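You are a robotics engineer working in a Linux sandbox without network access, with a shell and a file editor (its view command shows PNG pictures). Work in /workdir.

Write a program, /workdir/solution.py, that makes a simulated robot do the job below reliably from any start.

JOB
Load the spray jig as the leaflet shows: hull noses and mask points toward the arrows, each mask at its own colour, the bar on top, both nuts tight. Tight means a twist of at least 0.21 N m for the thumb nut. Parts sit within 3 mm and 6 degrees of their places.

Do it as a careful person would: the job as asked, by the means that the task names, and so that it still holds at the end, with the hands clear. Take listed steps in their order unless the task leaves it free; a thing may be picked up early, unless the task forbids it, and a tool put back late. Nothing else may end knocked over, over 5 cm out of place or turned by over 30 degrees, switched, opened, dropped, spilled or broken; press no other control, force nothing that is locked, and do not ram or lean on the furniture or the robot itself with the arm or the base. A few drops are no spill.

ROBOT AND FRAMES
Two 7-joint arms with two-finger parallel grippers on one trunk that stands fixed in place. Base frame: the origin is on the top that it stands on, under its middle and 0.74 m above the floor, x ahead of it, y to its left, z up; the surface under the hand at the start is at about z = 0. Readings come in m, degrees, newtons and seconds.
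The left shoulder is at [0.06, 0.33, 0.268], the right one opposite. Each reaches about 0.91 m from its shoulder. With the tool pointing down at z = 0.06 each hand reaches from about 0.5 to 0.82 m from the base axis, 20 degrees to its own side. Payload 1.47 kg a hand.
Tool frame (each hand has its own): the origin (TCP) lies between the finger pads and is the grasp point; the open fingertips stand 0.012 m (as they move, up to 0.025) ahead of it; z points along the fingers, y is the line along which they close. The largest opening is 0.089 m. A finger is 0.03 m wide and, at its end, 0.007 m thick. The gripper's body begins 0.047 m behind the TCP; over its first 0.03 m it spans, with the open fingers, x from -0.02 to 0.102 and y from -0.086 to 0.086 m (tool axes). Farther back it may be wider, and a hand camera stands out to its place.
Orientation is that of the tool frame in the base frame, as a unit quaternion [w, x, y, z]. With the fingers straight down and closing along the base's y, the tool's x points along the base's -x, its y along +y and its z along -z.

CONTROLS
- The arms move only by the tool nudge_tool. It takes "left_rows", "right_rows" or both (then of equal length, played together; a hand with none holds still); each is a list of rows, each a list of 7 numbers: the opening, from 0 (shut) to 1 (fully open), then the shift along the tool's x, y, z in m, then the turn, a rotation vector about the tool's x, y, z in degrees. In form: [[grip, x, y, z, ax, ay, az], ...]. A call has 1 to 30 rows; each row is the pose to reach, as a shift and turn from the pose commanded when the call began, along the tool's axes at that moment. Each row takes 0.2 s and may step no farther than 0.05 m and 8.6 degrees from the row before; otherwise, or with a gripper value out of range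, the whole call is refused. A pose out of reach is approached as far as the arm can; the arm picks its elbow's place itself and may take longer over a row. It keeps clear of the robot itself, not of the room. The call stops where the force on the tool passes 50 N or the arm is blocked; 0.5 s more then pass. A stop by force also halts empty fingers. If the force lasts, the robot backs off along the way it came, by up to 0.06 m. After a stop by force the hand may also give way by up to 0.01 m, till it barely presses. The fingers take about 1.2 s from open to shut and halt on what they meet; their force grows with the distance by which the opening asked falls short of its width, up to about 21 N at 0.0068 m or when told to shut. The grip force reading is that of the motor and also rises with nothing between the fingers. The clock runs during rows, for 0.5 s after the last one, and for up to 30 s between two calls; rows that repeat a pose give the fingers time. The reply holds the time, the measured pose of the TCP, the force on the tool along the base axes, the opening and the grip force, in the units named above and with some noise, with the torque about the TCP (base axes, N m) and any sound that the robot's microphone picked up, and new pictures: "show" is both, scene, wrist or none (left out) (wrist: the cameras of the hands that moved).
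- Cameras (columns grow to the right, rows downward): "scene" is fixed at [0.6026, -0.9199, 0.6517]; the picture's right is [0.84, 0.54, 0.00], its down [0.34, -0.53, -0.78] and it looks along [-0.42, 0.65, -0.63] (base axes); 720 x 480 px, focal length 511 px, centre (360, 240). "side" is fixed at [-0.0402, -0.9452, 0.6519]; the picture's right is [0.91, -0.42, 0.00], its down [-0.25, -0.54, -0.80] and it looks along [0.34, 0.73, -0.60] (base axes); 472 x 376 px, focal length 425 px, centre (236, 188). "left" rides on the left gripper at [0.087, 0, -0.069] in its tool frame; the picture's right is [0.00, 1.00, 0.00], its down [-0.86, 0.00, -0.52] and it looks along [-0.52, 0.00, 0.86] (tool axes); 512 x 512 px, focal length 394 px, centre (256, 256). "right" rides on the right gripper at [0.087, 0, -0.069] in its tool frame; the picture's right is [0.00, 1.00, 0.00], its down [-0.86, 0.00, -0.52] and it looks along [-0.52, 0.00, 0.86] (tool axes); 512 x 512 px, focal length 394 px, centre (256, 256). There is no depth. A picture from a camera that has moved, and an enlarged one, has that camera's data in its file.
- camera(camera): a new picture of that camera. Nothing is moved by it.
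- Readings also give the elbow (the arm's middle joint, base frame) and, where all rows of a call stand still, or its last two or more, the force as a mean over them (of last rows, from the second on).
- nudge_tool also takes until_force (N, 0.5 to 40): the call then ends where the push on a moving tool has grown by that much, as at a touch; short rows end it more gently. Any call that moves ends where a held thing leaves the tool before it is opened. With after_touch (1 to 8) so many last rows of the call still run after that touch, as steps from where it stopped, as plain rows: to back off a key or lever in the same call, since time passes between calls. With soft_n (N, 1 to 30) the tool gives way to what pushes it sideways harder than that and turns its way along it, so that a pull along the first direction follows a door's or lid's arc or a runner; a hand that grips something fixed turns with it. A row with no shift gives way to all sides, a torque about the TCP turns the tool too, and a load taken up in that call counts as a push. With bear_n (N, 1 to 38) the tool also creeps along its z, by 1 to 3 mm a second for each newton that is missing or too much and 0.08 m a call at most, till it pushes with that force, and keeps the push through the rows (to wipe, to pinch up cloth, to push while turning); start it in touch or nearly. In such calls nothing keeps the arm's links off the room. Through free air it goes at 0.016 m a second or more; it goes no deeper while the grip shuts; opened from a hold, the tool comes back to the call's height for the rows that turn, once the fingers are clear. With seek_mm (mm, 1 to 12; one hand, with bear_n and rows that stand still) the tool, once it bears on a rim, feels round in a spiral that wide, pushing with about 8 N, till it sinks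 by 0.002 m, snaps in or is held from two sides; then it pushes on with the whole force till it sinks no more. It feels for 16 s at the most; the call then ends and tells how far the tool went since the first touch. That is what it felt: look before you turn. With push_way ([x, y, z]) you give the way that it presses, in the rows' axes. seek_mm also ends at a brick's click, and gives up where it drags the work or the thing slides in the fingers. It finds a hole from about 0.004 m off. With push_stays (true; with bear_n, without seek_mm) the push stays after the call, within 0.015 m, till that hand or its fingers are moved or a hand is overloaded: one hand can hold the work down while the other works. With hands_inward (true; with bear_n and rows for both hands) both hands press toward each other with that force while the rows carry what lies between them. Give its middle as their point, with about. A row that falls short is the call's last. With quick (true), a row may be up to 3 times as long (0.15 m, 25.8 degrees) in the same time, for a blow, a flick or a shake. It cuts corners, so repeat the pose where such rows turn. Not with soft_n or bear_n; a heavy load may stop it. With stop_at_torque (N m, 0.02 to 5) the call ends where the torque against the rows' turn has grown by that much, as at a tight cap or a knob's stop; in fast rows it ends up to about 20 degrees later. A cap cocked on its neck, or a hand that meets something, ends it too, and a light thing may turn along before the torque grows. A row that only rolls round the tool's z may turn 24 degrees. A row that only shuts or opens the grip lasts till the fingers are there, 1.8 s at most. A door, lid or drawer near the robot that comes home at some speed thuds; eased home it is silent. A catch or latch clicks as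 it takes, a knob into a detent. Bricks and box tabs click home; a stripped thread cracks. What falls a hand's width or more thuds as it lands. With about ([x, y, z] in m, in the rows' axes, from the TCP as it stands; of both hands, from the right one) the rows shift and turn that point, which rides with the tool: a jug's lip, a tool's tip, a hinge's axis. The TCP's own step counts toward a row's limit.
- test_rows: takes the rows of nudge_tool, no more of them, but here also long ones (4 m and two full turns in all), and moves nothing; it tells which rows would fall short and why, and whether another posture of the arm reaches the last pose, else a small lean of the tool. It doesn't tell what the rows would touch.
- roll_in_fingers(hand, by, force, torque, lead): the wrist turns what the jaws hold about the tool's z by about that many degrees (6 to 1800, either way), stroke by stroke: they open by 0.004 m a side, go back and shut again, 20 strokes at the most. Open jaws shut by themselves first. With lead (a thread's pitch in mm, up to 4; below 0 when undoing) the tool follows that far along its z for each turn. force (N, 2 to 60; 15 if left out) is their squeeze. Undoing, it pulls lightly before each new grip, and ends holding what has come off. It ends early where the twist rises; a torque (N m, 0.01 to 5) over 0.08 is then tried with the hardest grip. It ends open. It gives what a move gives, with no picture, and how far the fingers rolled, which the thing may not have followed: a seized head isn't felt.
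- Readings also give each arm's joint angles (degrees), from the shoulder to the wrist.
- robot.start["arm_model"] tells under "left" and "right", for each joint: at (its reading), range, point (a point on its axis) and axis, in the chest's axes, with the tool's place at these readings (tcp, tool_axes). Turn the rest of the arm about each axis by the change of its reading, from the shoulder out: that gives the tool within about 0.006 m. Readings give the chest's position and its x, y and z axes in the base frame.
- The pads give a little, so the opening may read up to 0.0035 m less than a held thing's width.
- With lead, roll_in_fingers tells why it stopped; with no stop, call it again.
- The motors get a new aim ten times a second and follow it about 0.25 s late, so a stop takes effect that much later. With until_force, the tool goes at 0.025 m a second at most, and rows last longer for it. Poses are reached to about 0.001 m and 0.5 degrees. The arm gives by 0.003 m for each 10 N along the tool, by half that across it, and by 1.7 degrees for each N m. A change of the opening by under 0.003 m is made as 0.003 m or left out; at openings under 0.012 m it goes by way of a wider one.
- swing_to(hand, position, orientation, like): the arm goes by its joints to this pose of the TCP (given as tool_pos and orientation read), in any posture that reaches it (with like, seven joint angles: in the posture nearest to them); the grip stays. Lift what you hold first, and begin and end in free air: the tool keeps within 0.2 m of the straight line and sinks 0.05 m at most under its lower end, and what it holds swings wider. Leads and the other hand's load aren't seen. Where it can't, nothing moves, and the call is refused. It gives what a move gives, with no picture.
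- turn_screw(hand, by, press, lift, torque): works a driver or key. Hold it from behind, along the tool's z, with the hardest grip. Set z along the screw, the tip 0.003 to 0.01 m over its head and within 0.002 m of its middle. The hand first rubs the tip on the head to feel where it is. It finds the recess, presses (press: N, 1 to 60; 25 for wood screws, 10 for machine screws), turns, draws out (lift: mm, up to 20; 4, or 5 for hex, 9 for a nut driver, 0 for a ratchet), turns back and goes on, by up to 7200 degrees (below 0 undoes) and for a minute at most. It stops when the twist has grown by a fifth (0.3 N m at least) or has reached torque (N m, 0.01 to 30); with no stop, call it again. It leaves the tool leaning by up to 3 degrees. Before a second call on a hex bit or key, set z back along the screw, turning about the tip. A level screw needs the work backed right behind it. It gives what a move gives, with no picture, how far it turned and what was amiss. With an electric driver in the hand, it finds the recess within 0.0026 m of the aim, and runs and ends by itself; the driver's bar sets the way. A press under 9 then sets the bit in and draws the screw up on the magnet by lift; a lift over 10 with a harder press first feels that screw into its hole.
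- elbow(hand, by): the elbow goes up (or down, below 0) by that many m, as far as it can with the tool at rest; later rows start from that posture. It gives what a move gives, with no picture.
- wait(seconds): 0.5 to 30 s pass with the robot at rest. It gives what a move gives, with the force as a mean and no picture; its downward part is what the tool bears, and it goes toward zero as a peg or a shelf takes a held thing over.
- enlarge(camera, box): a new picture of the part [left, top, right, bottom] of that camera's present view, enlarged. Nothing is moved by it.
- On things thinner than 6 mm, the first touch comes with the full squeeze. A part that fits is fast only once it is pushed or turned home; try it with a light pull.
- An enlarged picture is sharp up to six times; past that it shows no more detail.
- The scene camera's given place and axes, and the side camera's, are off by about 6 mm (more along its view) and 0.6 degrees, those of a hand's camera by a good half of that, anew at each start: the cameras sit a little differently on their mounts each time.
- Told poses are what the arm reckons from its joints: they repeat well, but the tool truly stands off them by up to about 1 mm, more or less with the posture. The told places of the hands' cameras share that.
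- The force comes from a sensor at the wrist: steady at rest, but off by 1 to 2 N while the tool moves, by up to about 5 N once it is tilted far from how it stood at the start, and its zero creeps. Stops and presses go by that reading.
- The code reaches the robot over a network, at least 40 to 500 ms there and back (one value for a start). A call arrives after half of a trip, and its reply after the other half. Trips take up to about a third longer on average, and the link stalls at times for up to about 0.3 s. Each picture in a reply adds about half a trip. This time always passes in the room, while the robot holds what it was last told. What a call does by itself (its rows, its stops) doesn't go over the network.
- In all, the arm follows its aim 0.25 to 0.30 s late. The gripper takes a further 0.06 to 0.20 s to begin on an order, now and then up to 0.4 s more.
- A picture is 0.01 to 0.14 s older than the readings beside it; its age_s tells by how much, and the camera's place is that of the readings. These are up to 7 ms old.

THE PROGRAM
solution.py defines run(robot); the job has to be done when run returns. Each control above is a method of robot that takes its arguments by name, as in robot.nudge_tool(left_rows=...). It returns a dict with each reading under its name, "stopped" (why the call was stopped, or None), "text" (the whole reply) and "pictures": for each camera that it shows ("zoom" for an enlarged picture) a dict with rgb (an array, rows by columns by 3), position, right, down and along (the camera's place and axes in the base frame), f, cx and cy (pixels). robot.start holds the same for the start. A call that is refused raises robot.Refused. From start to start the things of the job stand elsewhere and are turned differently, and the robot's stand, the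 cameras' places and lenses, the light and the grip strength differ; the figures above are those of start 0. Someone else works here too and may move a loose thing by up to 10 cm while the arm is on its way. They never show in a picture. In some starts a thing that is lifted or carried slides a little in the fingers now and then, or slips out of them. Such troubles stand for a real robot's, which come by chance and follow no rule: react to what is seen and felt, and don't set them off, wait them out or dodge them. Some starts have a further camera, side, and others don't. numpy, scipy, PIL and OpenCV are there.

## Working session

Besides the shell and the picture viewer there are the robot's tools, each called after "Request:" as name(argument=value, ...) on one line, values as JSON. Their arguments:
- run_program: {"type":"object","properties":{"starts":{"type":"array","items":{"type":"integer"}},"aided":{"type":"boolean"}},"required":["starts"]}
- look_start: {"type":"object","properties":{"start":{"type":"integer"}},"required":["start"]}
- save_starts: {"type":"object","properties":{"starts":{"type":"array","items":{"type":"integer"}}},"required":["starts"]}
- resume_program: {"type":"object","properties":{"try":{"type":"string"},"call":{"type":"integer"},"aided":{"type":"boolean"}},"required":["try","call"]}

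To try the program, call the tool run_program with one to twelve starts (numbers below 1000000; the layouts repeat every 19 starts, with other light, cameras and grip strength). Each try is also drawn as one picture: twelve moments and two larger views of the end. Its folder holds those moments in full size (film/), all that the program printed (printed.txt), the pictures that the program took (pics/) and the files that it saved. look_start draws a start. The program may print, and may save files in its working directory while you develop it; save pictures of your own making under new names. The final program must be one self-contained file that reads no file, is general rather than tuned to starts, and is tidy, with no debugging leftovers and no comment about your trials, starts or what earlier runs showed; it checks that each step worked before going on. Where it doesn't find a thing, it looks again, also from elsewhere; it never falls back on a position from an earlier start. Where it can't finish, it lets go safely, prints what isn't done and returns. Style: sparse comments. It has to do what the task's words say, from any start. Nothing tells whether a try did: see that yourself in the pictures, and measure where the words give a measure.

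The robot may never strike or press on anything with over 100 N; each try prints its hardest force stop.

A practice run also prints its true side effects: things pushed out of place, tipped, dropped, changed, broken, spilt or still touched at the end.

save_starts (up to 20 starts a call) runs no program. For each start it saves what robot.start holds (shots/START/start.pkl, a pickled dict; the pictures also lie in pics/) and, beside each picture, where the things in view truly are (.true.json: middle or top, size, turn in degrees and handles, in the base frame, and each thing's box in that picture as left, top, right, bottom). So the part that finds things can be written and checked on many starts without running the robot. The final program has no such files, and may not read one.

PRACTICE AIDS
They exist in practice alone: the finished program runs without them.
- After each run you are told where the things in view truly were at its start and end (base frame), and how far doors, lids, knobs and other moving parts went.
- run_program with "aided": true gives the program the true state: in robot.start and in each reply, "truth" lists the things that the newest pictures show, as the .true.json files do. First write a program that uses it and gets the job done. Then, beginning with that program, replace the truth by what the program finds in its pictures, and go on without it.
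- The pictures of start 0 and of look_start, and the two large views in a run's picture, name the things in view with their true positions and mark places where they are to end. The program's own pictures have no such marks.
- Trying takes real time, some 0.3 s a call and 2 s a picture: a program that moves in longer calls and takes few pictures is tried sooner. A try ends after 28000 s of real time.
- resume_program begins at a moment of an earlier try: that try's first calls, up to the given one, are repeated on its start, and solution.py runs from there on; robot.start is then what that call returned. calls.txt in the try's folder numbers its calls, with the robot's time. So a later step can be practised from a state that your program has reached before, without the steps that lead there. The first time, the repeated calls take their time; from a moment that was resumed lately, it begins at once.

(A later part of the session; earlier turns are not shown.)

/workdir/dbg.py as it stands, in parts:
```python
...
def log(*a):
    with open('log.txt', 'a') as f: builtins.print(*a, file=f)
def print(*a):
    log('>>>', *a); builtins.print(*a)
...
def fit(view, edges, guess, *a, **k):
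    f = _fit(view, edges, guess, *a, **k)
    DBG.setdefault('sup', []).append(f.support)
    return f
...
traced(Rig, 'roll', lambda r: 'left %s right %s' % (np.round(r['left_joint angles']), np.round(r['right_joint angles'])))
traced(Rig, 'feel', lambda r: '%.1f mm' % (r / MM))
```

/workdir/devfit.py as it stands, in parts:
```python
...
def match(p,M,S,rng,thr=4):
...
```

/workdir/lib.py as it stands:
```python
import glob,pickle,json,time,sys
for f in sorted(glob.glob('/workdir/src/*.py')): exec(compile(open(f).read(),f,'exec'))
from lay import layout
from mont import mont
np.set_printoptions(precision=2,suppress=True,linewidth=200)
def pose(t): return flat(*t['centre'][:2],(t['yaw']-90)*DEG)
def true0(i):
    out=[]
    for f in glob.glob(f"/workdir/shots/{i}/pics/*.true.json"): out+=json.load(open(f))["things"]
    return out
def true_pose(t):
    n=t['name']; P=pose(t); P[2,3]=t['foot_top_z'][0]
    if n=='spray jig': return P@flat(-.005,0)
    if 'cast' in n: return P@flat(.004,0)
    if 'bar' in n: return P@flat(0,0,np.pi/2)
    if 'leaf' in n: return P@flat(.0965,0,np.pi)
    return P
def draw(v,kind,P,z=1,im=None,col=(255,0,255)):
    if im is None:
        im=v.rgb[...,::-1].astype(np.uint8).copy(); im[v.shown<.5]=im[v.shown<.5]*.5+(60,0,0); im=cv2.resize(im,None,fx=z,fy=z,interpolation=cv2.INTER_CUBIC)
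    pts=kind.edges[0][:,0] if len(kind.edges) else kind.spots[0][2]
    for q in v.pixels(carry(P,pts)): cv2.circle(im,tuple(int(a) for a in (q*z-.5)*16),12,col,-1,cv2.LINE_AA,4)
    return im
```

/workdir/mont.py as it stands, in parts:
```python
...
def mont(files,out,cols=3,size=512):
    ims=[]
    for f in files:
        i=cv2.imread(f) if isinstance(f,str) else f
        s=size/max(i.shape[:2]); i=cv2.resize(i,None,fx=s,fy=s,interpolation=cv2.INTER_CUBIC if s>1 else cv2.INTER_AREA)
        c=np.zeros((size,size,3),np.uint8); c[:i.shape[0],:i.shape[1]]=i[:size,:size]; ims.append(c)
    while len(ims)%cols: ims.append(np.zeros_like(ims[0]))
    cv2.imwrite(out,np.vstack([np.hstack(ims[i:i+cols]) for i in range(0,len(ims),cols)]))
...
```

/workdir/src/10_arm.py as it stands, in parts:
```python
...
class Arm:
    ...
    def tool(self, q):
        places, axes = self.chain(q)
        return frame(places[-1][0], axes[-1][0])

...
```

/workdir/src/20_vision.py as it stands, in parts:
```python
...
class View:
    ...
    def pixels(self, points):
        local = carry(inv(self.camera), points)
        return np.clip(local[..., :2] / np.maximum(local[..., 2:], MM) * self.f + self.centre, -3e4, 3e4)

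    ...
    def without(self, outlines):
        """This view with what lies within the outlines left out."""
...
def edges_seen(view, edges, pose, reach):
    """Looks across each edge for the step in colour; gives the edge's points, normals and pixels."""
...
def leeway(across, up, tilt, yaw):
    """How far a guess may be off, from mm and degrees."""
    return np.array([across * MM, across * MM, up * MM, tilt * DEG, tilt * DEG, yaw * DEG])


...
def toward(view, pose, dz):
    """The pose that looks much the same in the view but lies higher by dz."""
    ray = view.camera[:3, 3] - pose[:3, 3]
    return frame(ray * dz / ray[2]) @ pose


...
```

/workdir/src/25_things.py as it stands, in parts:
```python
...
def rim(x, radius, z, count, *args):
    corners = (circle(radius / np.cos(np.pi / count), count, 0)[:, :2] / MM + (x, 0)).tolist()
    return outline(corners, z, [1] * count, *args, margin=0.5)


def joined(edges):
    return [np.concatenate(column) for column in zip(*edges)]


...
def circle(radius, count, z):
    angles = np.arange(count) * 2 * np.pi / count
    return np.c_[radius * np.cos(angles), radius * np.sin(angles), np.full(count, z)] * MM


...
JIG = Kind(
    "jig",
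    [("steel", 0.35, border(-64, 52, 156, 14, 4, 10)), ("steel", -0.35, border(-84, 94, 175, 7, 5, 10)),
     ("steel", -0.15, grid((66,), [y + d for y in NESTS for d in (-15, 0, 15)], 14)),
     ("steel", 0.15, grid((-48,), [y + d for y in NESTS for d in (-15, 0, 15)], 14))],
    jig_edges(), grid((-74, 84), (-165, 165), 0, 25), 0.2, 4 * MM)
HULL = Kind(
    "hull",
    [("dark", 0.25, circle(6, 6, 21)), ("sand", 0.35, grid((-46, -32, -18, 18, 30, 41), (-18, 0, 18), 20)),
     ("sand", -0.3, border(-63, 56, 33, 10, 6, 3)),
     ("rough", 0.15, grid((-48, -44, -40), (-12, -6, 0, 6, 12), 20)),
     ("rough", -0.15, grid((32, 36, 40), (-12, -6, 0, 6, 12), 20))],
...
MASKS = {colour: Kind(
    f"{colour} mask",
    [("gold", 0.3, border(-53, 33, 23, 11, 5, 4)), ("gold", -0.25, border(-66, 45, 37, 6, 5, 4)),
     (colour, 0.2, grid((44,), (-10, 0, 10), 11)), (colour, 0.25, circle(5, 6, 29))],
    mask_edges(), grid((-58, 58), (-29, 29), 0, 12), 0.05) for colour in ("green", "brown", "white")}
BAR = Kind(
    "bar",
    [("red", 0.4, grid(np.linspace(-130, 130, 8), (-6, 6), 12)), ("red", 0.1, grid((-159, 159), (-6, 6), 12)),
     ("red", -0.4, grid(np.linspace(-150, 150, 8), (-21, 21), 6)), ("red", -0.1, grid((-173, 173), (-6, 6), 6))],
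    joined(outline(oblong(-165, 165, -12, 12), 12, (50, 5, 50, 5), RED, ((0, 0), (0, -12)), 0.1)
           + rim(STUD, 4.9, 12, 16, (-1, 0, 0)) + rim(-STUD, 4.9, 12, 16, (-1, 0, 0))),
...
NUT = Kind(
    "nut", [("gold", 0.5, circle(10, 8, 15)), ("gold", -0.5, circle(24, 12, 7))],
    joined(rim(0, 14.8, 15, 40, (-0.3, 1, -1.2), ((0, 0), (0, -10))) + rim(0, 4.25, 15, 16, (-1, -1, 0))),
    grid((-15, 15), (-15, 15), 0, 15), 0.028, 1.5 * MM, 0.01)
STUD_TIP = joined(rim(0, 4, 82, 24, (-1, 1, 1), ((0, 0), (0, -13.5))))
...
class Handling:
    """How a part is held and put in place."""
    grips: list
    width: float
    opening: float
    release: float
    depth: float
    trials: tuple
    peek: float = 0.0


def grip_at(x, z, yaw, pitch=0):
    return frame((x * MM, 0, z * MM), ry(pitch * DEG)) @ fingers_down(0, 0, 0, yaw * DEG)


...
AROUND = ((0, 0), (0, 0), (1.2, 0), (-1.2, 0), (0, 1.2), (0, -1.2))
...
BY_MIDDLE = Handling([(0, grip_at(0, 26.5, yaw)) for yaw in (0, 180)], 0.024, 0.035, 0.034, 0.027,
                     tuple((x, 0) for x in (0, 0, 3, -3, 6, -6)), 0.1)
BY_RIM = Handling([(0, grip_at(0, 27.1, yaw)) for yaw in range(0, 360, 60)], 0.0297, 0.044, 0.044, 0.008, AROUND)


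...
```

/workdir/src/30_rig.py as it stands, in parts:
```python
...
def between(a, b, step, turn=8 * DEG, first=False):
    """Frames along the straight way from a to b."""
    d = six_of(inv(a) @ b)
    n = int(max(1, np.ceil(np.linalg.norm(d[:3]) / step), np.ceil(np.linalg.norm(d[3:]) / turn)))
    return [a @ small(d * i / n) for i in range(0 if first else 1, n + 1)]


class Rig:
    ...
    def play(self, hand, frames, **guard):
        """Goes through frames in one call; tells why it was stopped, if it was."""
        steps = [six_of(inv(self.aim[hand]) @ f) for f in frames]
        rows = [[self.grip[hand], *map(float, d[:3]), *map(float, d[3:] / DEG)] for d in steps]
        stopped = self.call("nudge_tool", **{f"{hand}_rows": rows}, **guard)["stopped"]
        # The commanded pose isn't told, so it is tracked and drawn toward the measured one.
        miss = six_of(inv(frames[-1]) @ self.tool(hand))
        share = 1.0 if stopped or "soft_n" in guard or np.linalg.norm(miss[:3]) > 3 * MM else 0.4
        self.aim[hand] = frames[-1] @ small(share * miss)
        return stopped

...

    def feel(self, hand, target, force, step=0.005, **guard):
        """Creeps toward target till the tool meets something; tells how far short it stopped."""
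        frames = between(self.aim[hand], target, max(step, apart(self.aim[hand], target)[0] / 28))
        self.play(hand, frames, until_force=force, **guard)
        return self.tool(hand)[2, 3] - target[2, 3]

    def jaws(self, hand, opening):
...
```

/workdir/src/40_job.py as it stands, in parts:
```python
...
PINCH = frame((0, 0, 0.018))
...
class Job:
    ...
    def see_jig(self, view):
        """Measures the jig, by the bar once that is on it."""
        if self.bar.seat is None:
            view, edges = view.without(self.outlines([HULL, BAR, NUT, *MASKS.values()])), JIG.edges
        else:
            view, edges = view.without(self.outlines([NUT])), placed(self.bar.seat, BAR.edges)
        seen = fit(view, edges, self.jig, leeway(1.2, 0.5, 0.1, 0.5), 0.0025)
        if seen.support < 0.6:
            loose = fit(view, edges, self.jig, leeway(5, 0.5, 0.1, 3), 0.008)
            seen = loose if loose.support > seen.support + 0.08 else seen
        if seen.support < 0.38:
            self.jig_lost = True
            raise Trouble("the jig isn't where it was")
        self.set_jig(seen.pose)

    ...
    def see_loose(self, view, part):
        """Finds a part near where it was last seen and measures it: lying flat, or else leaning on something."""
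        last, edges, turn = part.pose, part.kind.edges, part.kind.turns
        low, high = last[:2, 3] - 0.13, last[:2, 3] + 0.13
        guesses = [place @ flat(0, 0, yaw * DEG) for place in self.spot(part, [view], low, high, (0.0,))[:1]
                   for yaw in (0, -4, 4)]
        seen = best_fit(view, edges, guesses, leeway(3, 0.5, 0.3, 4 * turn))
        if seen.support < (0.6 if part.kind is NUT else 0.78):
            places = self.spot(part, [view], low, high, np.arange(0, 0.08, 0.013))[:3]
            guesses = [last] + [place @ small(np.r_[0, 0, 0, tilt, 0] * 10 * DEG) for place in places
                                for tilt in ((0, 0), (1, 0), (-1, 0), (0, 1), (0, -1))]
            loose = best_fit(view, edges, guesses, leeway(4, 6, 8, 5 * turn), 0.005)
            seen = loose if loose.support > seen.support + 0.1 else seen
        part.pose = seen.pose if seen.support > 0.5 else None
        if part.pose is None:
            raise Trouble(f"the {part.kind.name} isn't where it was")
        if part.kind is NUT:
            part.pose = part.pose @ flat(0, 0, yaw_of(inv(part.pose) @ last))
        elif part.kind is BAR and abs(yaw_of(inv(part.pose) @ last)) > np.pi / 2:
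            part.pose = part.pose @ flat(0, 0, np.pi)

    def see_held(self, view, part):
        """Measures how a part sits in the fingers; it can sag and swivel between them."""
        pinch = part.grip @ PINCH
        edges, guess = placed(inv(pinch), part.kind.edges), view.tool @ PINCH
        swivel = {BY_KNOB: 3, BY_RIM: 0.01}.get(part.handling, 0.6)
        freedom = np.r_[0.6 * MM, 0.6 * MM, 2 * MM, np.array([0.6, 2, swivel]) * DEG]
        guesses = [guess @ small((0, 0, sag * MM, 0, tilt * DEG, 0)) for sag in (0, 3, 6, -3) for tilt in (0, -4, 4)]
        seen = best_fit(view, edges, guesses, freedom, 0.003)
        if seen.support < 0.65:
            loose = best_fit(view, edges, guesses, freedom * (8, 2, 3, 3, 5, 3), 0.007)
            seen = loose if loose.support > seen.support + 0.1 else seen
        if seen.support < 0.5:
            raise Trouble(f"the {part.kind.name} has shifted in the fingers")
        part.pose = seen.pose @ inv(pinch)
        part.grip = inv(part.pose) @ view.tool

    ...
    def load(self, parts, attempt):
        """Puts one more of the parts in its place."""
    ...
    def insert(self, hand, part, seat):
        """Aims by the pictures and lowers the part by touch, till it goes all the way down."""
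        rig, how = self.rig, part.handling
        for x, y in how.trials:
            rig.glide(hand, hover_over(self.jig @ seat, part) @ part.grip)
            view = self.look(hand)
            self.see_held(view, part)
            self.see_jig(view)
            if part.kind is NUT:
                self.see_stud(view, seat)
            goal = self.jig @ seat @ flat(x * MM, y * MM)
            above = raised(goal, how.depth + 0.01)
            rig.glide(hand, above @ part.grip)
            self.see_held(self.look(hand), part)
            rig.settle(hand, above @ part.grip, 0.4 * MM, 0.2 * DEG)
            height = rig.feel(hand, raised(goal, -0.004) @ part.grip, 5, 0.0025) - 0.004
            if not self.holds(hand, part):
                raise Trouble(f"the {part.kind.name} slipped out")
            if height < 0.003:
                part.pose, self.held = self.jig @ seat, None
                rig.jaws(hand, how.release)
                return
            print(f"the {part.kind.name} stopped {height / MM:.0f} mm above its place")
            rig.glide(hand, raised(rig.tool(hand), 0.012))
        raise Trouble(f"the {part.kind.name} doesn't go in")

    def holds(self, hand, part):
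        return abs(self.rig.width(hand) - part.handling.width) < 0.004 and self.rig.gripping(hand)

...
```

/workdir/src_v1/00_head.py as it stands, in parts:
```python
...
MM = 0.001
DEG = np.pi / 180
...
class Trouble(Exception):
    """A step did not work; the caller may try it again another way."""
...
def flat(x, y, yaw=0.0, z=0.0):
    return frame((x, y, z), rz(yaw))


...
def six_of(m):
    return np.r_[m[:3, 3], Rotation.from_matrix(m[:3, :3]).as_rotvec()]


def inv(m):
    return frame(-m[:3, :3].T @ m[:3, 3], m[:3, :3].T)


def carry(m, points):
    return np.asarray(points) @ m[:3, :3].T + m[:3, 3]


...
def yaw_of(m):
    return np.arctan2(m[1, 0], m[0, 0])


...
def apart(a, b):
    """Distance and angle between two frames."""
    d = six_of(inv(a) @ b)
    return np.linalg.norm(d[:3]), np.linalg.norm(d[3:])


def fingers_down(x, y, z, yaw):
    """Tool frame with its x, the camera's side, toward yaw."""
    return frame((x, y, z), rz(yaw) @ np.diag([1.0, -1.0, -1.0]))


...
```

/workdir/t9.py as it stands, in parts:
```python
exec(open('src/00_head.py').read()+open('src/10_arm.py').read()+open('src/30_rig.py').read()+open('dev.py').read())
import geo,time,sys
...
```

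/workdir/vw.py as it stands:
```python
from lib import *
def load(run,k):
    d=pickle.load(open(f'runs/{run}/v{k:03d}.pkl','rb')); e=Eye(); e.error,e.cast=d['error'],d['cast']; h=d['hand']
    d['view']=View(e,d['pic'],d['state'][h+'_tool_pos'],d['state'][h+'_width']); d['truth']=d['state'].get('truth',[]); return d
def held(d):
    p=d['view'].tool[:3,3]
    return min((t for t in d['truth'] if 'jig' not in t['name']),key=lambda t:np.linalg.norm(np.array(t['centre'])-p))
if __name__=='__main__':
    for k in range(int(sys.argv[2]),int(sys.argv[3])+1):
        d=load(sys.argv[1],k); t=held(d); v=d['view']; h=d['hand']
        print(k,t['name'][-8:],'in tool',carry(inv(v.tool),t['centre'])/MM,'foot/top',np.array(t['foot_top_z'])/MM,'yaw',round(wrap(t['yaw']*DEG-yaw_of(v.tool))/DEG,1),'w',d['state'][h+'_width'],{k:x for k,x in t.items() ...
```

View /workdir/v/a.png

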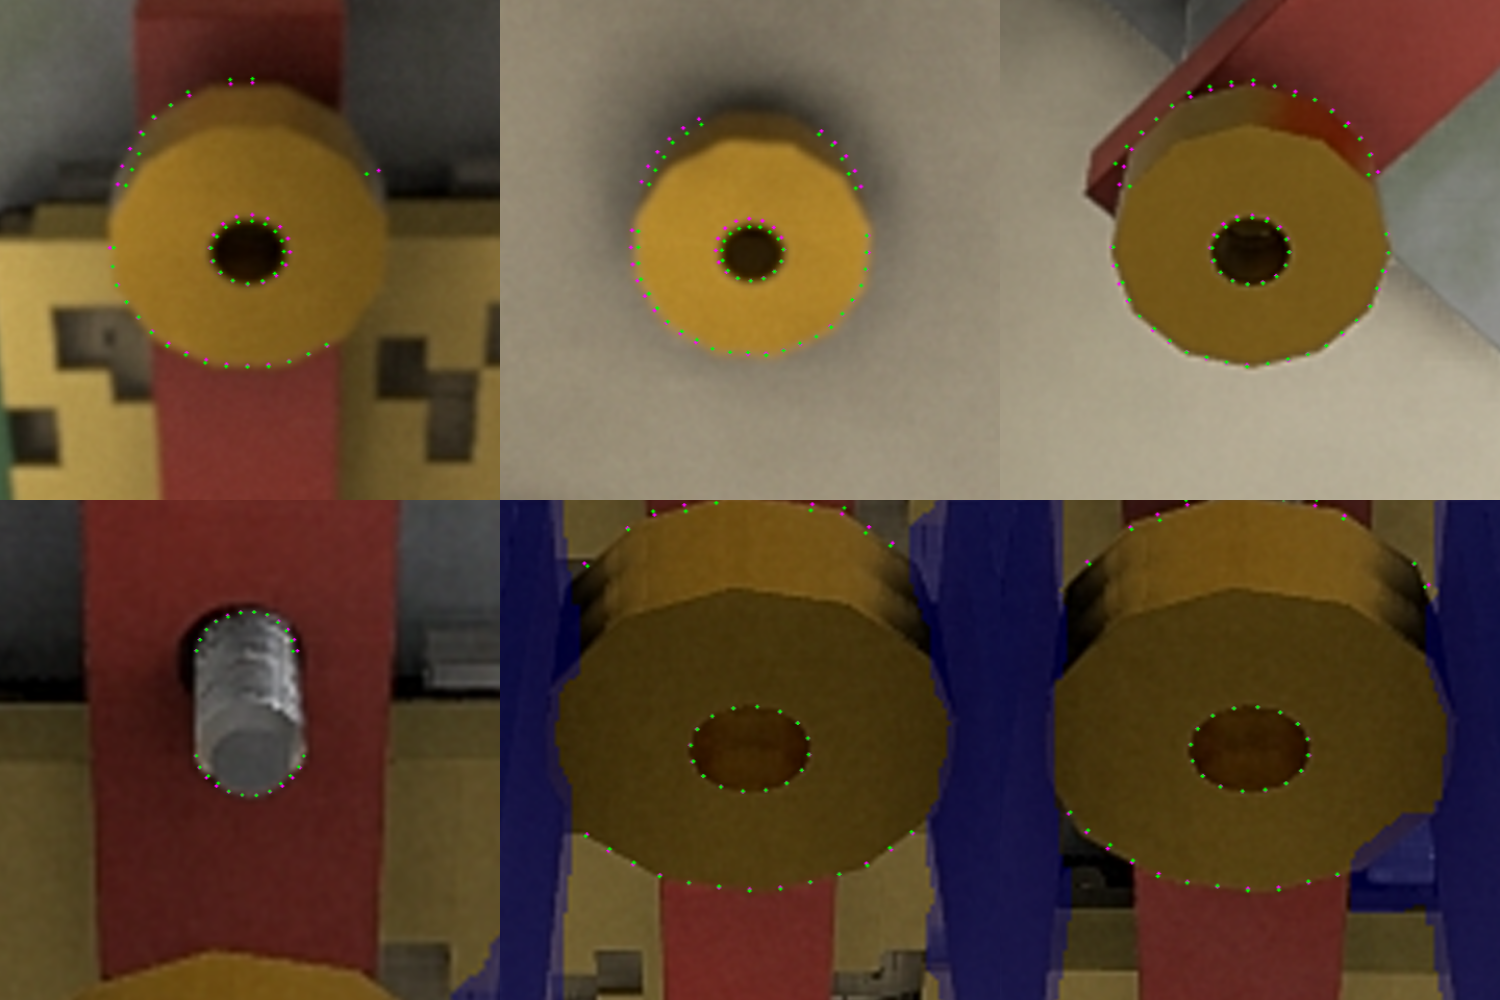

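```bash
cd /workdir && ls runs/022_start59 | grep -v "^v" | head; sed -n 296,306p runs/022_start59/calls.txt | cut -c1-400; python3 - <<'EOF'
import pickle
d=pickle.load(open('/workdir/runs/022_start59/v071.pkl','rb'))
for t in d['state']['truth']: print(t)
print(d['state']['left_tool_pos'])
EOF
```

```text
calls.txt
film
film.png
log.txt
pics
printed.txt
solution.py
296 568.1 s nudge_tool
297 569.8 s nudge_tool
298 571.1 s nudge_tool
299 572.4 s nudge_tool
300 573.7 s nudge_tool
301 575.0 s nudge_tool
302 577.4 s nudge_tool
303 578.7 s nudge_tool
304 580.0 s nudge_tool
305 581.2 s nudge_tool
306 582.7 s nudge_tool
{'name': 'spray jig', 'centre': [0.215, 0.16, 0.041], 'size': [0.33, 0.158, 0.083], 'yaw': -86.0, 'tilt': 0, 'foot_top_z': [0.0, 0.083]}
{'name': 'plain sand casting', 'centre': [0.218, 0.251, 0.025], 'size': [0.05, 0.104, 0.022], 'yaw': -86.0, 'tilt': 0, 'foot_top_z': [0.014, 0.036]}
{'name': 'green spray mask', 'centre': [0.213, 0.252, 0.042], 'size': [0.057, 0.116, 0.029], 'yaw': -86.0, 'tilt': 0, 'foot_top_z': [0.028, 0.057]}
{'name': 'plain sand casting', 'centre': [0.231, 0.071, 0.025], 'size': [0.05, 0.104, 0.022], 'yaw': -86.0, 'tilt': 0, 'foot_top_z': [0.014, 0.036]}
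{'name': 'brown spray mask', 'centre': [0.219, 0.162, 0.042], 'size': [0.057, 0.116, 0.029], 'yaw': -86.0, 'tilt': 0, 'foot_top_z': [0.028, 0.057]}
{'name': 'plain sand casting', 'centre': [0.224, 0.161, 0.025], 'size': [0.05, 0.104, 0.022], 'yaw': -86.0, 'tilt': 0, 'foot_top_z': [0.014, 0.036]}
{'name': 'white spray mask', 'centre': [0.226, 0.07, 0.042], 'size': [0.057, 0.116, 0.029], 'yaw': -86.0, 'tilt': 0, 'foot_top_z': [0.028, 0.057]}
{'name': 'clamp bar', 'centre': [0.22, 0.161, 0.063], 'size': [0.33, 0.024, 0.012], 'yaw': -86.0, 'tilt': 0, 'foot_top_z': [0.057, 0.069]}
{'name': 'thumb nut', 'centre': [0.231, 0.013, 0.102], 'size': [0.03, 0.03, 0.015], 'yaw': -171.0, 'tilt': 1, 'foot_top_z': [0.094, 0.109]}
{'name': 'thumb nut', 'centre': [0.544, -0.089, 0.008], 'size': [0.03, 0.03, 0.015], 'yaw': 84.0, 'tilt': 0, 'foot_top_z': [0.0, 0.015]}
{'name': 'spray jig leaflet', 'centre': [0.588, 0.191, 0.133], 'size': [0.42, 0.193, 0.265], 'yaw': -93.0, 'tilt': 0, 'foot_top_z': [0.0, 0.265]}
[0.2311, 0.0127, 0.1206]
```

```bash
cd /workdir && for r in runs/017_* runs/018_* runs/022_*; do echo "$r $(grep -c 'insert.*nut' $r/log.txt) $(grep -h '>>> the .* stopped' $r/log.txt | sed 's/>>> the //; s/ above its place//; s/ stopped//' | tr '\n' ';')"; done; cat > t25.py <<'EOF'
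from vw import *
run=sys.argv[1]
for k in range(int(sys.argv[2]),int(sys.argv[3])+1):
    d=load(run,k); v=d['view']
    c=[(np.linalg.norm((P-v.tool)[:3,3]),i) for i,(n,P,g,s) in enumerate(d['parts']) if g is not None and s is None and n=='nut']
    g=d['parts'][min(c)[1]][2]; pinch=g@PINCH
    out=f'{k} tool {v.tool[:3,3]/MM} yaw {yaw_of(v.tool)/DEG:.0f} tilt {six_of(fingers_down(0,0,0,yaw_of(v.tool)).T@v.tool)[3:]/DEG} prior {inv(g)[:3,3]/MM} {six_of(g@inv(grip_at(0,27,yaw_of(g)/DEG)))[3:]/DEG}'
    for name,e in (('all',NUT.edges),('hole',joined(rim(0, 4.25, 15, 32, (-1, -1, 0))))):
      for fr in ((2,.01,.01,.01),(2,2,.01,.01),(2,2,3,.01)):
        f=fit(v,e,v.tool@inv(grip_at(0,27.1,0)),leeway(*fr),.003); P=inv(v.tool)@f.pose
        out+=f'\n    {name} {f.support:.2f} {P[:3,3]/MM} tilt {P[:2,2]/DEG} sd {np.sqrt(np.diag(f.spread))[:3]/MM}'
    print(out)
EOF
python3 t25.py 022_start59 69 77 | head -70
```

```text
runs/017_start1  
runs/017_start12  
runs/018_start38 2 
runs/018_start40 6 nut 4 mm;nut 5 mm;nut 5 mm;nut 4 mm;nut 4 mm;nut 5 mm;
runs/018_start41 3 nut 4 mm;nut 4 mm;nut 4 mm;
runs/018_start42 2 
runs/018_start43 4 
runs/018_start44 2 
runs/018_start45 2 hull 7 mm;hull 8 mm;hull 7 mm;hull 6 mm;hull 8 mm;hull 7 mm;hull 6 mm;nut 4 mm;
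runs/018_start46 1 
runs/018_start47 0 
runs/018_start48 2 bar 24 mm;
runs/022_start59 2 nut 4 mm;nut 5 mm;nut 5 mm;
runs/022_start65 2 
runs/022_start66 2 
69 tool [436.3 392.4 132.5] yaw -0 tilt [ 0.03 -0.07  0.  ] prior [ 0.   0.  27.1] [0. 0. 0.]
    all 1.00 [-0.47  0.11 27.1 ] tilt [-0. -0.] sd [0.12 0.13 0.01]
    all 1.00 [-0.86  0.12 27.48] tilt [-0. -0.] sd [0.53 0.13 0.52]
    all 1.00 [-0.54  0.12 27.29] tilt [-0.59 -0.02] sd [0.79 0.31 0.64]
    hole 1.00 [-0.49  0.09 27.1 ] tilt [-0.  0.] sd [0.13 0.11 0.01]
    hole 1.00 [-0.65  0.1  27.26] tilt [-0.  0.] sd [1.09 0.11 1.06]
    hole 1.00 [-0.44  0.09 27.17] tilt [-0.5   0.03] sd [1.35 0.54 1.1 ]
70 tool [232.   13.3 145.4] yaw -86 tilt [-0.04 -0.73 -0.  ] prior [-0.1   0.09 26.9 ] [-0.01  0.74  0.  ]
    all 0.98 [-0.52  0.14 27.1 ] tilt [-0. -0.] sd [0.12 0.13 0.01]
    all 0.95 [-0.99  0.14 27.53] tilt [-0. -0.] sd [0.55 0.12 0.54]
    all 0.93 [-0.77  0.15 27.38] tilt [-0.27 -0.03] sd [0.83 0.29 0.68]
    hole 1.00 [-0.52  0.12 27.1 ] tilt [-0.  0.] sd [0.13 0.11 0.01]
    hole 1.00 [-0.46  0.12 27.04] tilt [-0.  0.] sd [1.09 0.11 1.05]
    hole 1.00 [-0.36  0.1  27.  ] tilt [-0.21  0.06] sd [1.34 0.54 1.1 ]
71 tool [231.1  12.7 120.6] yaw -85 tilt [ 0.46 -0.78  0.  ] prior [-0.23  0.13 26.95] [ 0.    0.61 -0.  ]
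    all 0.84 [-0.51  0.12 27.1 ] tilt [-0. -0.] sd [0.13 0.13 0.01]
    all 0.86 [-1.12  0.13 27.65] tilt [-0.  0.] sd [0.64 0.13 0.62]
    all 0.83 [-1.05  0.15 27.62] tilt [-0.21 -0.05] sd [0.9  0.4  0.75]
    hole 1.00 [-0.53  0.11 27.1 ] tilt [-0.  0.] sd [0.13 0.11 0.01]
    hole 1.00 [-0.56  0.11 27.13] tilt [-0.  0.] sd [1.09 0.11 1.06]
    hole 1.00 [-0.39  0.09 27.05] tilt [-0.37  0.06] sd [1.35 0.54 1.1 ]
72 tool [230.6  12.2 146.3] yaw -85 tilt [-0.08 -0.45 -0.  ] prior [-0.3   0.13 27.  ] [ 0.01  0.55 -0.  ]
    all 0.98 [-0.66  0.12 27.1 ] tilt [ 0. -0.] sd [0.12 0.12 0.01]
    all 0.98 [-0.5   0.12 26.94] tilt [ 0. -0.] sd [0.55 0.12 0.53]
    all 0.98 [-0.75  0.11 27.11] tilt [0.5  0.03] sd [0.77 0.29 0.65]
    hole 1.00 [-0.58  0.1  27.1 ] tilt [0. 0.] sd [0.13 0.11 0.01]
    hole 1.00 [-0.17  0.1  26.71] tilt [0. 0.] sd [1.09 0.11 1.06]
    hole 1.00 [-0.31  0.08 26.77] tilt [0.31 0.05] sd [1.33 0.55 1.11]
73 tool [230.9  12.7 121.1] yaw -85 tilt [ 0.02  0.28 -0.  ] prior [-0.49  0.12 26.9 ] [ 0.02 -0.3   0.  ]
    all 0.81 [-0.64  0.12 27.1 ] tilt [0. 0.] sd [0.14 0.14 0.01]
    all 0.81 [-0.64  0.13 27.1 ] tilt [ 0. -0.] sd [0.65 0.13 0.63]
    all 0.83 [-0.97  0.12 27.31] tilt [0.62 0.05] sd [0.86 0.37 0.74]
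    hole 1.00 [-0.57  0.11 27.1 ] tilt [0. 0.] sd [0.13 0.11 0.01]
    hole 1.00 [-0.19  0.1  26.73] tilt [0. 0.] sd [1.09 0.11 1.05]
    hole 1.00 [-0.34  0.08 26.8 ] tilt [0.35 0.08] sd [1.33 0.54 1.11]
74 tool [230.8  12.3 145.7] yaw -86 tilt [ 0.06  0.33 -0.  ] prior [-0.63  0.13 27.02] [ 0.03 -0.45  0.  ]
    all 0.82 [-0.79  0.11 27.1 ] tilt [ 0. -0.] sd [0.16 0.14 0.01]
    all 0.80 [-0.09  0.08 26.47] tilt [0. 0.] sd [0.74 0.14 0.68]
    all 0.87 [-0.82  0.11 26.9 ] tilt [ 1.44 -0.03] sd [0.84 0.29 0.71]
    hole 1.00 [-0.58  0.11 27.1 ] tilt [0. 0.] sd [0.14 0.11 0.01]
    hole 1.00 [ 0.11  0.09 26.42] tilt [0. 0.] sd [1.1  0.11 1.06]
    hole 1.00 [-0.18  0.06 26.52] tilt [0.76 0.12] sd [1.32 0.55 1.11]
75 tool [231.3  11.2 121.4] yaw -86 tilt [ 0.17  1.38 -0.  ] prior [-1.02  0.12 27.1 ] [ 0.04 -1.46  0.  ]
    all 0.79 [-0.76  0.11 27.1 ] tilt [0. 0.] sd [0.17 0.15 0.01]
    all 0.84 [-0.29  0.12 26.63] tilt [0. 0.] sd [0.79 0.15 0.77]
    all 0.79 [-0.6   0.05 26.69] tilt [1.51 0.22] sd [1.04 0.41 0.91]
    hole 1.00 [-0.58  0.12 27.1 ] tilt [0. 0.] sd [0.15 0.11 0.01]
    hole 1.00 [ 0.17  0.1  26.37] tilt [0. 0.] sd [1.11 0.11 1.07]
    hole 1.00 [-0.23  0.1  26.48] tilt [1.11 0.01] sd [1.31 0.55 1.12]
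76 tool [230.9  12.9 146.4] yaw -85 tilt [-0.24  1.67  0.  ] prior [-1.33  0.12 27.29] [ 0.01 -2.01  0.  ]
    all 0.54 [-0.74  0.13 27.1 ] tilt [ 0. -0.] sd [0.17 0.17 0.01]
    all 0.51 [-0.51  0.11 26.87] tilt [ 0. -0.] sd [0.79 0.17 0.84]
    all 0.68 [-0.71  0.04 26.37] tilt [2.65 0.19] sd [1.   0.41 0.9 ]
    hole 0.84 [-0.68  0.09 27.1 ] tilt [ 0. -0.] sd [0.18 0.13 0.01]
    hole 0.84 [ 0.12  0.07 26.34] tilt [ 0. -0.] sd [1.18 0.12 1.12]
    hole 0.84 [-0.09  0.11 26.37] tilt [ 0.73 -0.15] sd [1.34 0.58 1.14]
77 tool [230.7  13.6 121.2] yaw -86 tilt [-0.03  2.95  0.  ] prior [-1.51  0.11 27.01] [ 0.   -3.18  0.  ]
    all 0.66 [-0.8   0.11 27.1 ] tilt [0. 0.] sd [0.17 0.15 0.01]
    all 0.62 [-0.26  0.09 26.56] tilt [0. 0.] sd [0.74 0.16 0.75]
    all 0.85 [-0.87  0.07 26.52] tilt [3.04 0.01] sd [0.88 0.37 0.78]
    hole 1.00 [-0.38  0.08 27.1 ] tilt [0. 0.] sd [0.18 0.12 0.01]
    hole 1.00 [ 0.35  0.06 26.17] tilt [ 0. -0.] sd [1.17 0.12 1.12]
    hole 1.00 [-0.12  0.09 26.16] tilt [ 1.95 -0.1 ] sd [1.3  0.56 1.14]grep: runs/017_start1/log.txt: No such file or directory
grep: runs/017_start1/log.txt: No such file or directory
grep: runs/017_start12/log.txt: No such file or directory
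grep: runs/017_start12/log.txt: No such file or directory
```

```bash
cd /workdir && cat > solution.py <<'EOF'
import numpy as np
def run(robot):
    s=robot.start; print(s['left_tool_pos'],s['left_contact_force'],s['left_width'])
    r=robot.nudge_tool(left_rows=[[0,0,0,0,0,0,0]]*3,bear_n=8,seek_mm=3,show='wrist')
    print(r['text']); print({k:v for k,v in r.items() if k not in ('pictures','text','truth') and not k.startswith('right')})
    r=robot.wait(seconds=1); print(r['left_tool_pos'],r['left_contact_force'])
EOF
```

```text
(no output)
```

Request:
resume_program(try="022_start59", call=302, aided=true)

```text
start 59: the program ran to its end; ended at 587 s after 2 calls; force stops 0; side effects: jig nut0 is still touched; picture: runs/023_start59/film.png
truly, at the start (base frame, m): spray jig middle [0.215, 0.16, 0.041], turned -86.0 degrees; plain sand casting middle [0.38, 0.245, 0.011], turned -175.0 degrees; green spray mask middle [0.204, -0.342, 0.015], turned 115.0 degrees; plain sand casting middle [0.377, 0.547, 0.011], turned 98.0 degrees; brown spray mask middle [0.289, -0.081, 0.015], turned -90.0 degrees; plain sand casting middle [0.249, 0.577, 0.011], turned -123.0 degrees; white spray mask middle [0.338, -0.202, 0.015], turned 86.0 degrees; clamp bar middle [0.441, 0.18, 0.006], turned -90.0 degrees; thumb nut middle [0.436, 0.392, 0.008], turned -85.0 degrees; thumb nut middle [0.504, -0.125, 0.008], turned 126.0 degrees; spray jig leaflet middle [0.588, 0.191, 0.133], turned -93.0 degrees; green paint jar middle [0.656, -0.14, 0.036], turned -102.0 degrees; brown paint jar middle [0.668, -0.215, 0.036], turned -88.0 degrees; white paint jar middle [0.656, -0.29, 0.036], turned -74.0 degrees
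truly, at the end (base frame, m): spray jig middle [0.215, 0.16, 0.041], turned -86.0 degrees; plain sand casting middle [0.218, 0.251, 0.025], turned -86.0 degrees; green spray mask middle [0.213, 0.252, 0.042], turned -86.0 degrees; plain sand casting middle [0.231, 0.071, 0.025], turned -86.0 degrees; brown spray mask middle [0.219, 0.162, 0.042], turned -86.0 degrees; plain sand casting middle [0.224, 0.161, 0.025], turned -86.0 degrees; white spray mask middle [0.226, 0.07, 0.042], turned -86.0 degrees; clamp bar middle [0.22, 0.161, 0.063], turned -86.0 degrees; thumb nut middle [0.231, 0.013, 0.084], turned -161.0 degrees; thumb nut middle [0.544, -0.089, 0.008], turned 84.0 degrees; spray jig leaflet middle [0.588, 0.191, 0.133], turned -93.0 degrees
[0.2304, 0.0122, 0.107] [0.8, -0.9, -0.2] 0.0296
t: 584.3
left_tool_pos: [0.2307, 0.0122, 0.1019]
left_orientation: [-0.005, 0.731, -0.682, -0.009]
left_contact_force: [0.3, -0.7, 0.4]
left_mean force: [-0.06, -0.27, 6.99]
left_moment: [0.2, 0.14, 0.01]
left_width: 0.0289
left_grasp_force: 27.9
left_joint angles: [54.6, -7.9, 7.3, 148.4, 1.3, 40.6, -25.2]
left_elbow: [0.061, 0.317, 0.5649]
right_tool_pos: [0.3853, -0.3296, 0.659]
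right_orientation: [-0.002, 0.966, 0.0, 0.26]
right_contact_force: [0.0, 0.8, 2.0]
right_mean force: [0.13, 0.76, 2.07]
right_moment: [-0.11, 0.15, -0.07]
right_width: 0.0337
right_grasp_force: 0.0
right_joint angles: [-0.1, -25.2, -0.1, 75.3, 0.3, 99.8, 0.0]
right_elbow: [-0.017, -0.33, 0.5559]
left joints allow a turn about the tool's z of: [150.0, -200.0]
the left tool went since the first touch: [-0.0002, 0.0006, -0.005]
chest position: [-0.0001, 0.0001, 0.2679]
chest axes: [[1.0, 0.0, 0.0], [0.0, 1.0, 0.0], [0.0, 0.0, 1.0]]
stopped in row 3 (left hand): it sank and bears again, or is held from two sides; the commanded pose is now the measured one
{'stopped': 'stopped in row 3 (left hand): it sank and bears again, or is held from two sides; the commanded pose is now the measured one', 't': 584.3, 'left_tool_pos': [0.2307, 0.0122, 0.1019], 'left_orientation': [-0.005, 0.731, -0.682, -0.009], 'left_contact_force': [0.3, -0.7, 0.4], 'left_mean force': [-0.06, -0.27, 6.99], 'left_moment': [0.2, 0.14, 0.01], 'left_width': 0.0289, 'left_grasp_force': 27.9, 'left_joint angles': [54.6, -7.9, 7.3, 148.4, 1.3, 40.6, -25.2], 'left_elbow': [0.061, 0.317, 0.5649], "left joints allow a turn about the tool's z of": [150.0, -200.0], 'the left tool went since the first touch': [-0.0002, 0.0006, -0.005], 'chest position': [-0.0001, 0.0001, 0.2679], 'chest axes': [[1.0, 0.0, 0.0], [0.0, 1.0, 0.0], [0.0, 0.0, 1.0]], 'stopped in row 3 (left hand)': 'it sank and bears again, or is held from two sides; the commanded pose is now the measured one'}
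[0.2306, 0.0122, 0.1019] [0.6, -1.0, 0.1]
```

```bash
cd /workdir && cat > t26.py <<'EOF'
from vw import *
import os
if not os.path.exists('/tmp/nutviews.pkl'):
    S=[]
    for run in sorted(glob.glob('runs/01[78]_*')+glob.glob('runs/022_*')):
        for f in sorted(glob.glob(run+'/v*.pkl')):
            d=pickle.load(open(f,'rb')); h=d['hand']; p=np.array(d['state'][h+'_tool_pos'])
            c=[t for t in d['state'].get('truth',[]) if 'nut' in t['name'] and np.linalg.norm((t['centre']-p)[:2])<.03 and p[2]<.22]
            if not c: continue
            t=c[0]; mode='held' if d['state'][h+'_grasp_force']>10 else 'table' if t['centre'][2]<.02 else 'stud'
            S.append((run[5:],int(f[-7:-4]),mode,t))
    pickle.dump(S,open('/tmp/nutviews.pkl','wb'))
S=pickle.load(open('/tmp/nutviews.pkl','rb')); V=[load(r,k)['view'] for r,k,_,_ in S]
hole=lambda n:rim(0,4.25,15,n,(-1,-1,0))
M={'now':NUT.edges,
 'top':joined(rim(0,14.75,15,36)+hole(20)),
 'sil':joined(rim(0,14.75,15,36,(0,0,0),((0,0),(0,-10)))+hole(20)),
 'sil15':joined(rim(0,14.75,15,36,(0,0,0),((0,0),(0,-15)))+hole(20)),
 'both':joined(rim(0,14.75,15,24)+rim(0,14.75,15,20,(-.3,1,-1.2),((0,0),(0,-10)))+hole(20))}
rng=np.random.default_rng(0)
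for name,e in M.items():
  for mode in('table','held','stud'):
    R=[]
    for (r,k,m,t),v in zip(S,V):
        if m!=mode: continue
        P=flat(*t['centre'][:2],0,t['centre'][2]-.0075)
        f=fit(v,e,P@flat(*rng.normal(size=2)*MM),leeway(3,.5,.3,.01),.004)
        g=fit(v,e,P@flat(.012,.01),leeway(3,.5,.3,.01),.004)
        R.append((f.support,np.linalg.norm((f.pose-P)[:2,3])/MM,g.support*(np.linalg.norm((g.pose-P)[:2,3])>.003)))
    R=np.array(R); print(name,mode,len(R),'support',np.percentile(R[:,0],(0,5,20,50)),'err',np.percentile(R[:,1],(50,95,100)),'false',np.percentile(R[:,2],(50,100)))
EOF
export OMP_NUM_THREADS=1 OPENBLAS_NUM_THREADS=1; python3 t26.py
```

```text
now table 75 support [0.48 0.55 0.62 0.79] err [0.73 1.64 1.82] false [0.   0.27]
now held 127 support [0.64 0.78 0.89 0.98] err [0.64 1.46 1.74] false [0.  0.2]
now stud 90 support [0.3  0.57 0.62 0.73] err [0.58 1.52 4.13] false [0.   0.21]
top table 75 support [0.82 0.89 0.95 1.  ] err [0.62 1.49 1.66] false [0.26 0.45]
top held 127 support [0.7  0.93 0.96 1.  ] err [0.64 1.5  1.77] false [0.13 0.48]
top stud 90 support [0.38 0.81 0.91 0.96] err [0.47 1.26 2.98] false [0.21 0.39]
sil table 75 support [0.68 0.82 0.91 0.96] err [0.61 1.5  1.7 ] false [0.23 0.43]
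sil held 127 support [0.86 0.92 0.98 1.  ] err [0.63 1.47 1.82] false [0.16 0.61]
sil stud 90 support [0.77 0.88 0.93 0.96] err [0.49 1.28 1.64] false [0.2  0.41]
sil15 table 75 support [0.43 0.71 0.77 0.84] err [0.71 1.62 2.23] false [0.23 0.42]
sil15 held 127 support [0.61 0.68 0.71 0.74] err [0.66 1.51 1.92] false [0.2  0.54]
sil15 stud 90 support [0.48 0.64 0.73 0.79] err [0.48 1.22 1.58] false [0.21 0.43]
both table 75 support [0.67 0.73 0.81 0.92] err [0.61 1.53 1.78] false [0.2  0.36]
both held 127 support [0.68 0.87 0.92 0.98] err [0.64 1.5  1.79] false [0.   0.32]
both stud 90 support [0.69 0.75 0.8  0.84] err [0.47 1.27 1.61] false [0.15 0.3 ]
```

```bash
cd /workdir && python3 - <<'EOF'
s=open('t26.py').read()
a=s.index("M={"); b=s.index("rng=")
s=s[:a]+"""M={'t+s':joined(rim(0,14.75,15,25)+rim(0,14.75,15,23,(0,0,0),((0,0),(0,-10)))+hole(24)),
't+s9':joined(rim(0,14.75,15,25)+rim(0,14.75,15,23,(0,0,0),((0,0),(0,-9)))+hole(24)),
't+s11':joined(rim(0,14.75,15,25)+rim(0,14.75,15,23,(0,0,0),((0,0),(0,-11)))+hole(24)),
't+s h4.1':joined(rim(0,14.75,15,25)+rim(0,14.75,15,23,(0,0,0),((0,0),(0,-10)))+rim(0,4.1,15,24,(-1,-1,0)))}
"""+s[b:]
open('t26.py','w').write(s)
EOF
export OMP_NUM_THREADS=1 OPENBLAS_NUM_THREADS=1; python3 t26.py
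```

```text
t+s table 75 support [0.76 0.86 0.94 0.97] err [0.59 1.39 1.66] false [0.25 0.46]
t+s held 127 support [0.75 0.93 0.96 0.98] err [0.62 1.47 1.68] false [0.18 0.55]
t+s stud 90 support [0.81 0.9  0.94 0.97] err [0.44 1.33 1.68] false [0.2  0.42]
t+s9 table 75 support [0.83 0.87 0.92 0.97] err [0.64 1.52 1.72] false [0.25 0.47]
t+s9 held 127 support [0.68 0.85 0.89 0.91] err [0.65 1.49 1.75] false [0.19 0.57]
t+s9 stud 90 support [0.81 0.85 0.89 0.96] err [0.51 1.3  1.61] false [0.21 0.4 ]
t+s11 table 75 support [0.74 0.79 0.87 0.9 ] err [0.61 1.49 1.68] false [0.24 0.51]
t+s11 held 127 support [0.63 0.8  0.83 0.85] err [0.62 1.53 1.81] false [0.19 0.52]
t+s11 stud 90 support [0.71 0.84 0.9  0.94] err [0.44 1.35 1.68] false [0.21 0.39]
t+s h4.1 table 75 support [0.89 0.94 0.97 0.99] err [0.58 1.42 1.65] false [0.24 0.53]
t+s h4.1 held 127 support [0.75 0.91 0.96 0.98] err [0.64 1.48 1.74] false [0.19 0.57]
t+s h4.1 stud 90 support [0.92 0.94 0.96 0.99] err [0.45 1.29 1.63] false [0.21 0.43]
```

```bash
cd /workdir && python3 - <<'EOF'
import re
def sub(path,a,b,n=1):
    s=open(path).read(); assert s.count(a)==n,(path,a,s.count(a)); open(path,'w').write(s.replace(a,b))
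T,R,J='src/25_things.py','src/30_rig.py','src/40_job.py'
sub(T,"""    joined(rim(0, 14.8, 15, 40, (-0.3, 1, -1.2), ((0, 0), (0, -10))) + rim(0, 4.25, 15, 16, (-1, -1, 0))),
""","""    joined(rim(0, 14.75, 15, 25) + rim(0, 14.75, 15, 23, (0, 0, 0), ((0, 0), (0, -10)))
           + rim(0, 4.15, 15, 24, (-1, -1, 0))),
""")
sub(T,"""    peek: float = 0.0
""","""    peek: float = 0.0
    seek: float = 0.0
""")
sub(T,"""BY_RIM = Handling([(0, grip_at(0, 27.1, yaw)) for yaw in range(0, 360, 60)], 0.0297, 0.044, 0.044, 0.008, AROUND)
""","""BY_RIM = Handling([(0, grip_at(0, 27.1, yaw)) for yaw in range(0, 360, 60)], 0.0295, 0.044, 0.044, 0.008,
                  AROUND[:4], seek=3)
""")
sub(T,"tuple((x, 0) for x in (0, 0, 3, -3, 6, -6)), 0.1)","tuple((x, 0) for x in (0, 0, 3, -3, 6, -6)), peek=0.1)")
sub(R,'''stopped or "soft_n" in guard or''','''stopped or "bear_n" in guard or''')
sub(R,'''    def feel(self, hand, target, force, step=0.005, **guard):
        """Creeps toward target till the tool meets something; tells how far short it stopped."""
        frames = between(self.aim[hand], target, max(step, apart(self.aim[hand], target)[0] / 28))
        self.play(hand, frames, until_force=force, **guard)
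        return self.tool(hand)[2, 3] - target[2, 3]
''','''    def feel(self, hand, target, force, step=0.005):
        """Creeps toward target till the tool meets something; tells how far short it stopped."""
        frames = between(self.aim[hand], target, max(step, apart(self.aim[hand], target)[0] / 28))
        self.play(hand, frames, until_force=force)
        return self.tool(hand)[2, 3] - target[2, 3]

    def seek(self, hand, width):
        """Bears down and feels round for a hole; tells how far the tool sank."""
        before = self.tool(hand)[2, 3]
        self.play(hand, [self.aim[hand]] * 3, bear_n=8, seek_mm=width)
        return before - self.tool(hand)[2, 3]
''')
sub(J,'''            if not self.holds(hand, part):
                raise Trouble(f"the {part.kind.name} slipped out")
''','''            if how.seek and 0.002 < height < 0.01 and self.holds(hand, part):
                height -= rig.seek(hand, how.seek)
            if not self.holds(hand, part):
                raise Trouble(f"the {part.kind.name} slipped out")
''')
sub(J,"if seen.support < (0.6 if part.kind is NUT else 0.78):","if seen.support < 0.78:")
sub(J,'''        part.pose = seen.pose if seen.support > 0.5 else None
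        if part.pose is None:
            raise Trouble(f"the {part.kind.name} isn't where it was")
''','''        if seen.support < (0.65 if part.kind is NUT else 0.5):
            part.pose = None
            raise Trouble(f"the {part.kind.name} isn't where it was")
        part.pose = toward(view, seen.pose, max(0, -carry(seen.pose, part.kind.corners)[:, 2].min()))
''')
sub(J,'''        if seen.support < 0.5:
            raise Trouble("the nut isn't seen on its stud")''','''        if seen.support < 0.6:
            raise Trouble("the nut isn't seen on its stud")''')
EOF
sed -i "s/^traced(Rig, 'feel'/traced(Rig, 'seek', lambda r: '%.1f mm' % (r \/ MM))\n&/" dbg.py
./build.sh; cat > sup.py <<'EOF'
import sys,glob,re,collections,numpy as np
D=collections.defaultdict(list)
for f in sum((glob.glob(f'runs/{a}*/log.txt') for a in sys.argv[1:]),[]):
    for l in open(f):
        m=re.match(r'\s+v(\d+) (\w+) (.*?) (\d\.\d\d)/(\d+)',l)
        if m: D[m[2],m[3].split()[-1]].append((float(m[4]),f.split('/')[1],m[1]))
for k,v in sorted(D.items()): v.sort(); print(k,len(v),np.percentile([x[0] for x in v],(5,20,50)).round(2),v[:3])
EOF
python3 sup.py 022
```

```text
1745 solution.py
('check_seat', 'bar') 3 [0.9  0.9  0.91] [(0.9, '022_start59', '066'), (0.91, '022_start65', '062'), (0.93, '022_start66', '056')]
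('check_seat', 'hull') 9 [0.8  0.86 0.92] [(0.8, '022_start59', '020'), (0.8, '022_start65', '026'), (0.9, '022_start59', '026')]
('check_seat', 'mask') 9 [0.71 0.84 0.85] [(0.63, '022_start59', '060'), (0.83, '022_start59', '047'), (0.84, '022_start66', '038')]
('check_seat', 'nut') 6 [0.73 0.83 0.98] [(0.7, '022_start66', '070'), (0.83, '022_start65', '079'), (0.96, '022_start59', '086')]
('see_held', 'bar') 9 [0.85 0.87 0.88] [(0.85, '022_start59', '065'), (0.86, '022_start59', '063'), (0.87, '022_start59', '064')]
('see_held', 'hull') 27 [0.85 0.88 0.92] [(0.84, '022_start59', '019'), (0.85, '022_start59', '018'), (0.86, '022_start65', '024')]
('see_held', 'mask') 29 [0.61 0.74 0.82] [(0.59, '022_start59', '058'), (0.59, '022_start66', '048'), (0.64, '022_start59', '059')]
('see_held', 'nut') 24 [0.81 0.87 0.92] [(0.73, '022_start59', '076'), (0.81, '022_start59', '073'), (0.84, '022_start59', '071')]
('see_jig', 'jig') 70 [0.63 0.76 0.87] [(0.46, '022_start59', '058'), (0.56, '022_start59', '060'), (0.57, '022_start65', '050')]
('see_loose', 'bar') 3 [0.9  0.92 0.95] [(0.9, '022_start65', '057'), (0.95, '022_start59', '061'), (1.0, '022_start66', '051')]
('see_loose', 'hull') 11 [0.4  0.8  0.83] [(0.0, '022_start65', '016'), (0.79, '022_start65', '027'), (0.8, '022_start65', '021')]
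('see_loose', 'mask') 11 [0.79 0.88 0.9 ] [(0.71, '022_start59', '055'), (0.87, '022_start65', '045'), (0.88, '022_start59', '033')]
('see_loose', 'nut') 7 [0.65 0.69 0.84] [(0.64, '022_start66', '065'), (0.66, '022_start59', '081'), (0.82, '022_start65', '063')]
('see_nut', 'nut') 13 [0.81 0.89 0.99] [(0.8, '022_start59', '079'), (0.82, '022_start59', '080'), (0.86, '022_start65', '081')]
('see_stud', 'jig') 9 [0.78 0.83 1.  ] [(0.75, '022_start66', '068'), (0.83, '022_start59', '084'), (0.83, '022_start65', '077')]
```

```bash
cd /workdir && cat > t27.py <<'EOF'
from vw import *
def show(v,edges,P,im=None):
    if im is None:
        im=np.clip(v.rgb[...,::-1]*1.2,0,255).astype(np.uint8); im[v.shown<.5]=im[v.shown<.5]*.7+(50,0,0); im=cv2.resize(im,None,fx=1.5,fy=1.5,interpolation=cv2.INTER_CUBIC)
    pts,n,found,sh=edges_seen(v,edges,P,2.0); f=lambda q:tuple(int(a) for a in (q*1.5-.5)*16)
    for q in v.pixels(carry(P,edges[0][:,0])): cv2.circle(im,f(q),16,(255,255,0),-1,cv2.LINE_AA,4)
    for a,q in zip(v.pixels(carry(P,pts)),found): cv2.circle(im,f(q),28,(0,255,0) if abs(((a-q)**2).sum())<1.3 else (0,0,255),-1,cv2.LINE_AA,4)
    return im
if __name__=='__main__':
  ims=[]
  for a in sys.argv[2:]:
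    run,k,what=a.split(':'); d=load(run,int(k)); v=d['view']
    if what=='jig':
        K={K.name:K for K in (HULL,BAR,NUT,*MASKS.values())}
        ts=[t for t in d['truth'] if 'jig' not in t['name'] and 'jar' not in t['name']]
        v=v.without([carry(true_pose(t),{'g':HULL,'k':MASKS['green'],'r':BAR,'t':NUT}[t['name'][-1]].corners) for t in ts]); P=d['jig']; e=JIG.edges
    else:
        t=min((t for t in d['truth'] if what in t['name']),key=lambda t:np.linalg.norm(np.array(t['centre'])-v.tool[:3,3])); P=true_pose(t); e={'nut':NUT,'cast':HULL,'mask':MASKS['green'],'bar':BAR}[what].edges
    f=fit(v,e,P,leeway(2,1,1,2),.003); print(a,f.support,(f.pose-P)[:3,3]/MM)
    ims.append(show(v,e,f.pose))
  mont(ims,sys.argv[1],2,768)
EOF
python3 t27.py v/a.png 022_start59:58:mask 022_start59:58:jig 022_start66:48:mask 022_start59:60:mask
```

```text
022_start59:58:mask 0.5166666666666667 [-0.35  0.15 -0.07]
022_start59:58:jig 0.4880952380952381 [-0.51  0.1   0.01]
022_start66:48:mask 0.5285714285714286 [-0.57 -0.62 -0.43]
022_start59:60:mask 0.6097560975609756 [ 0.1  -0.06 -0.09]
```

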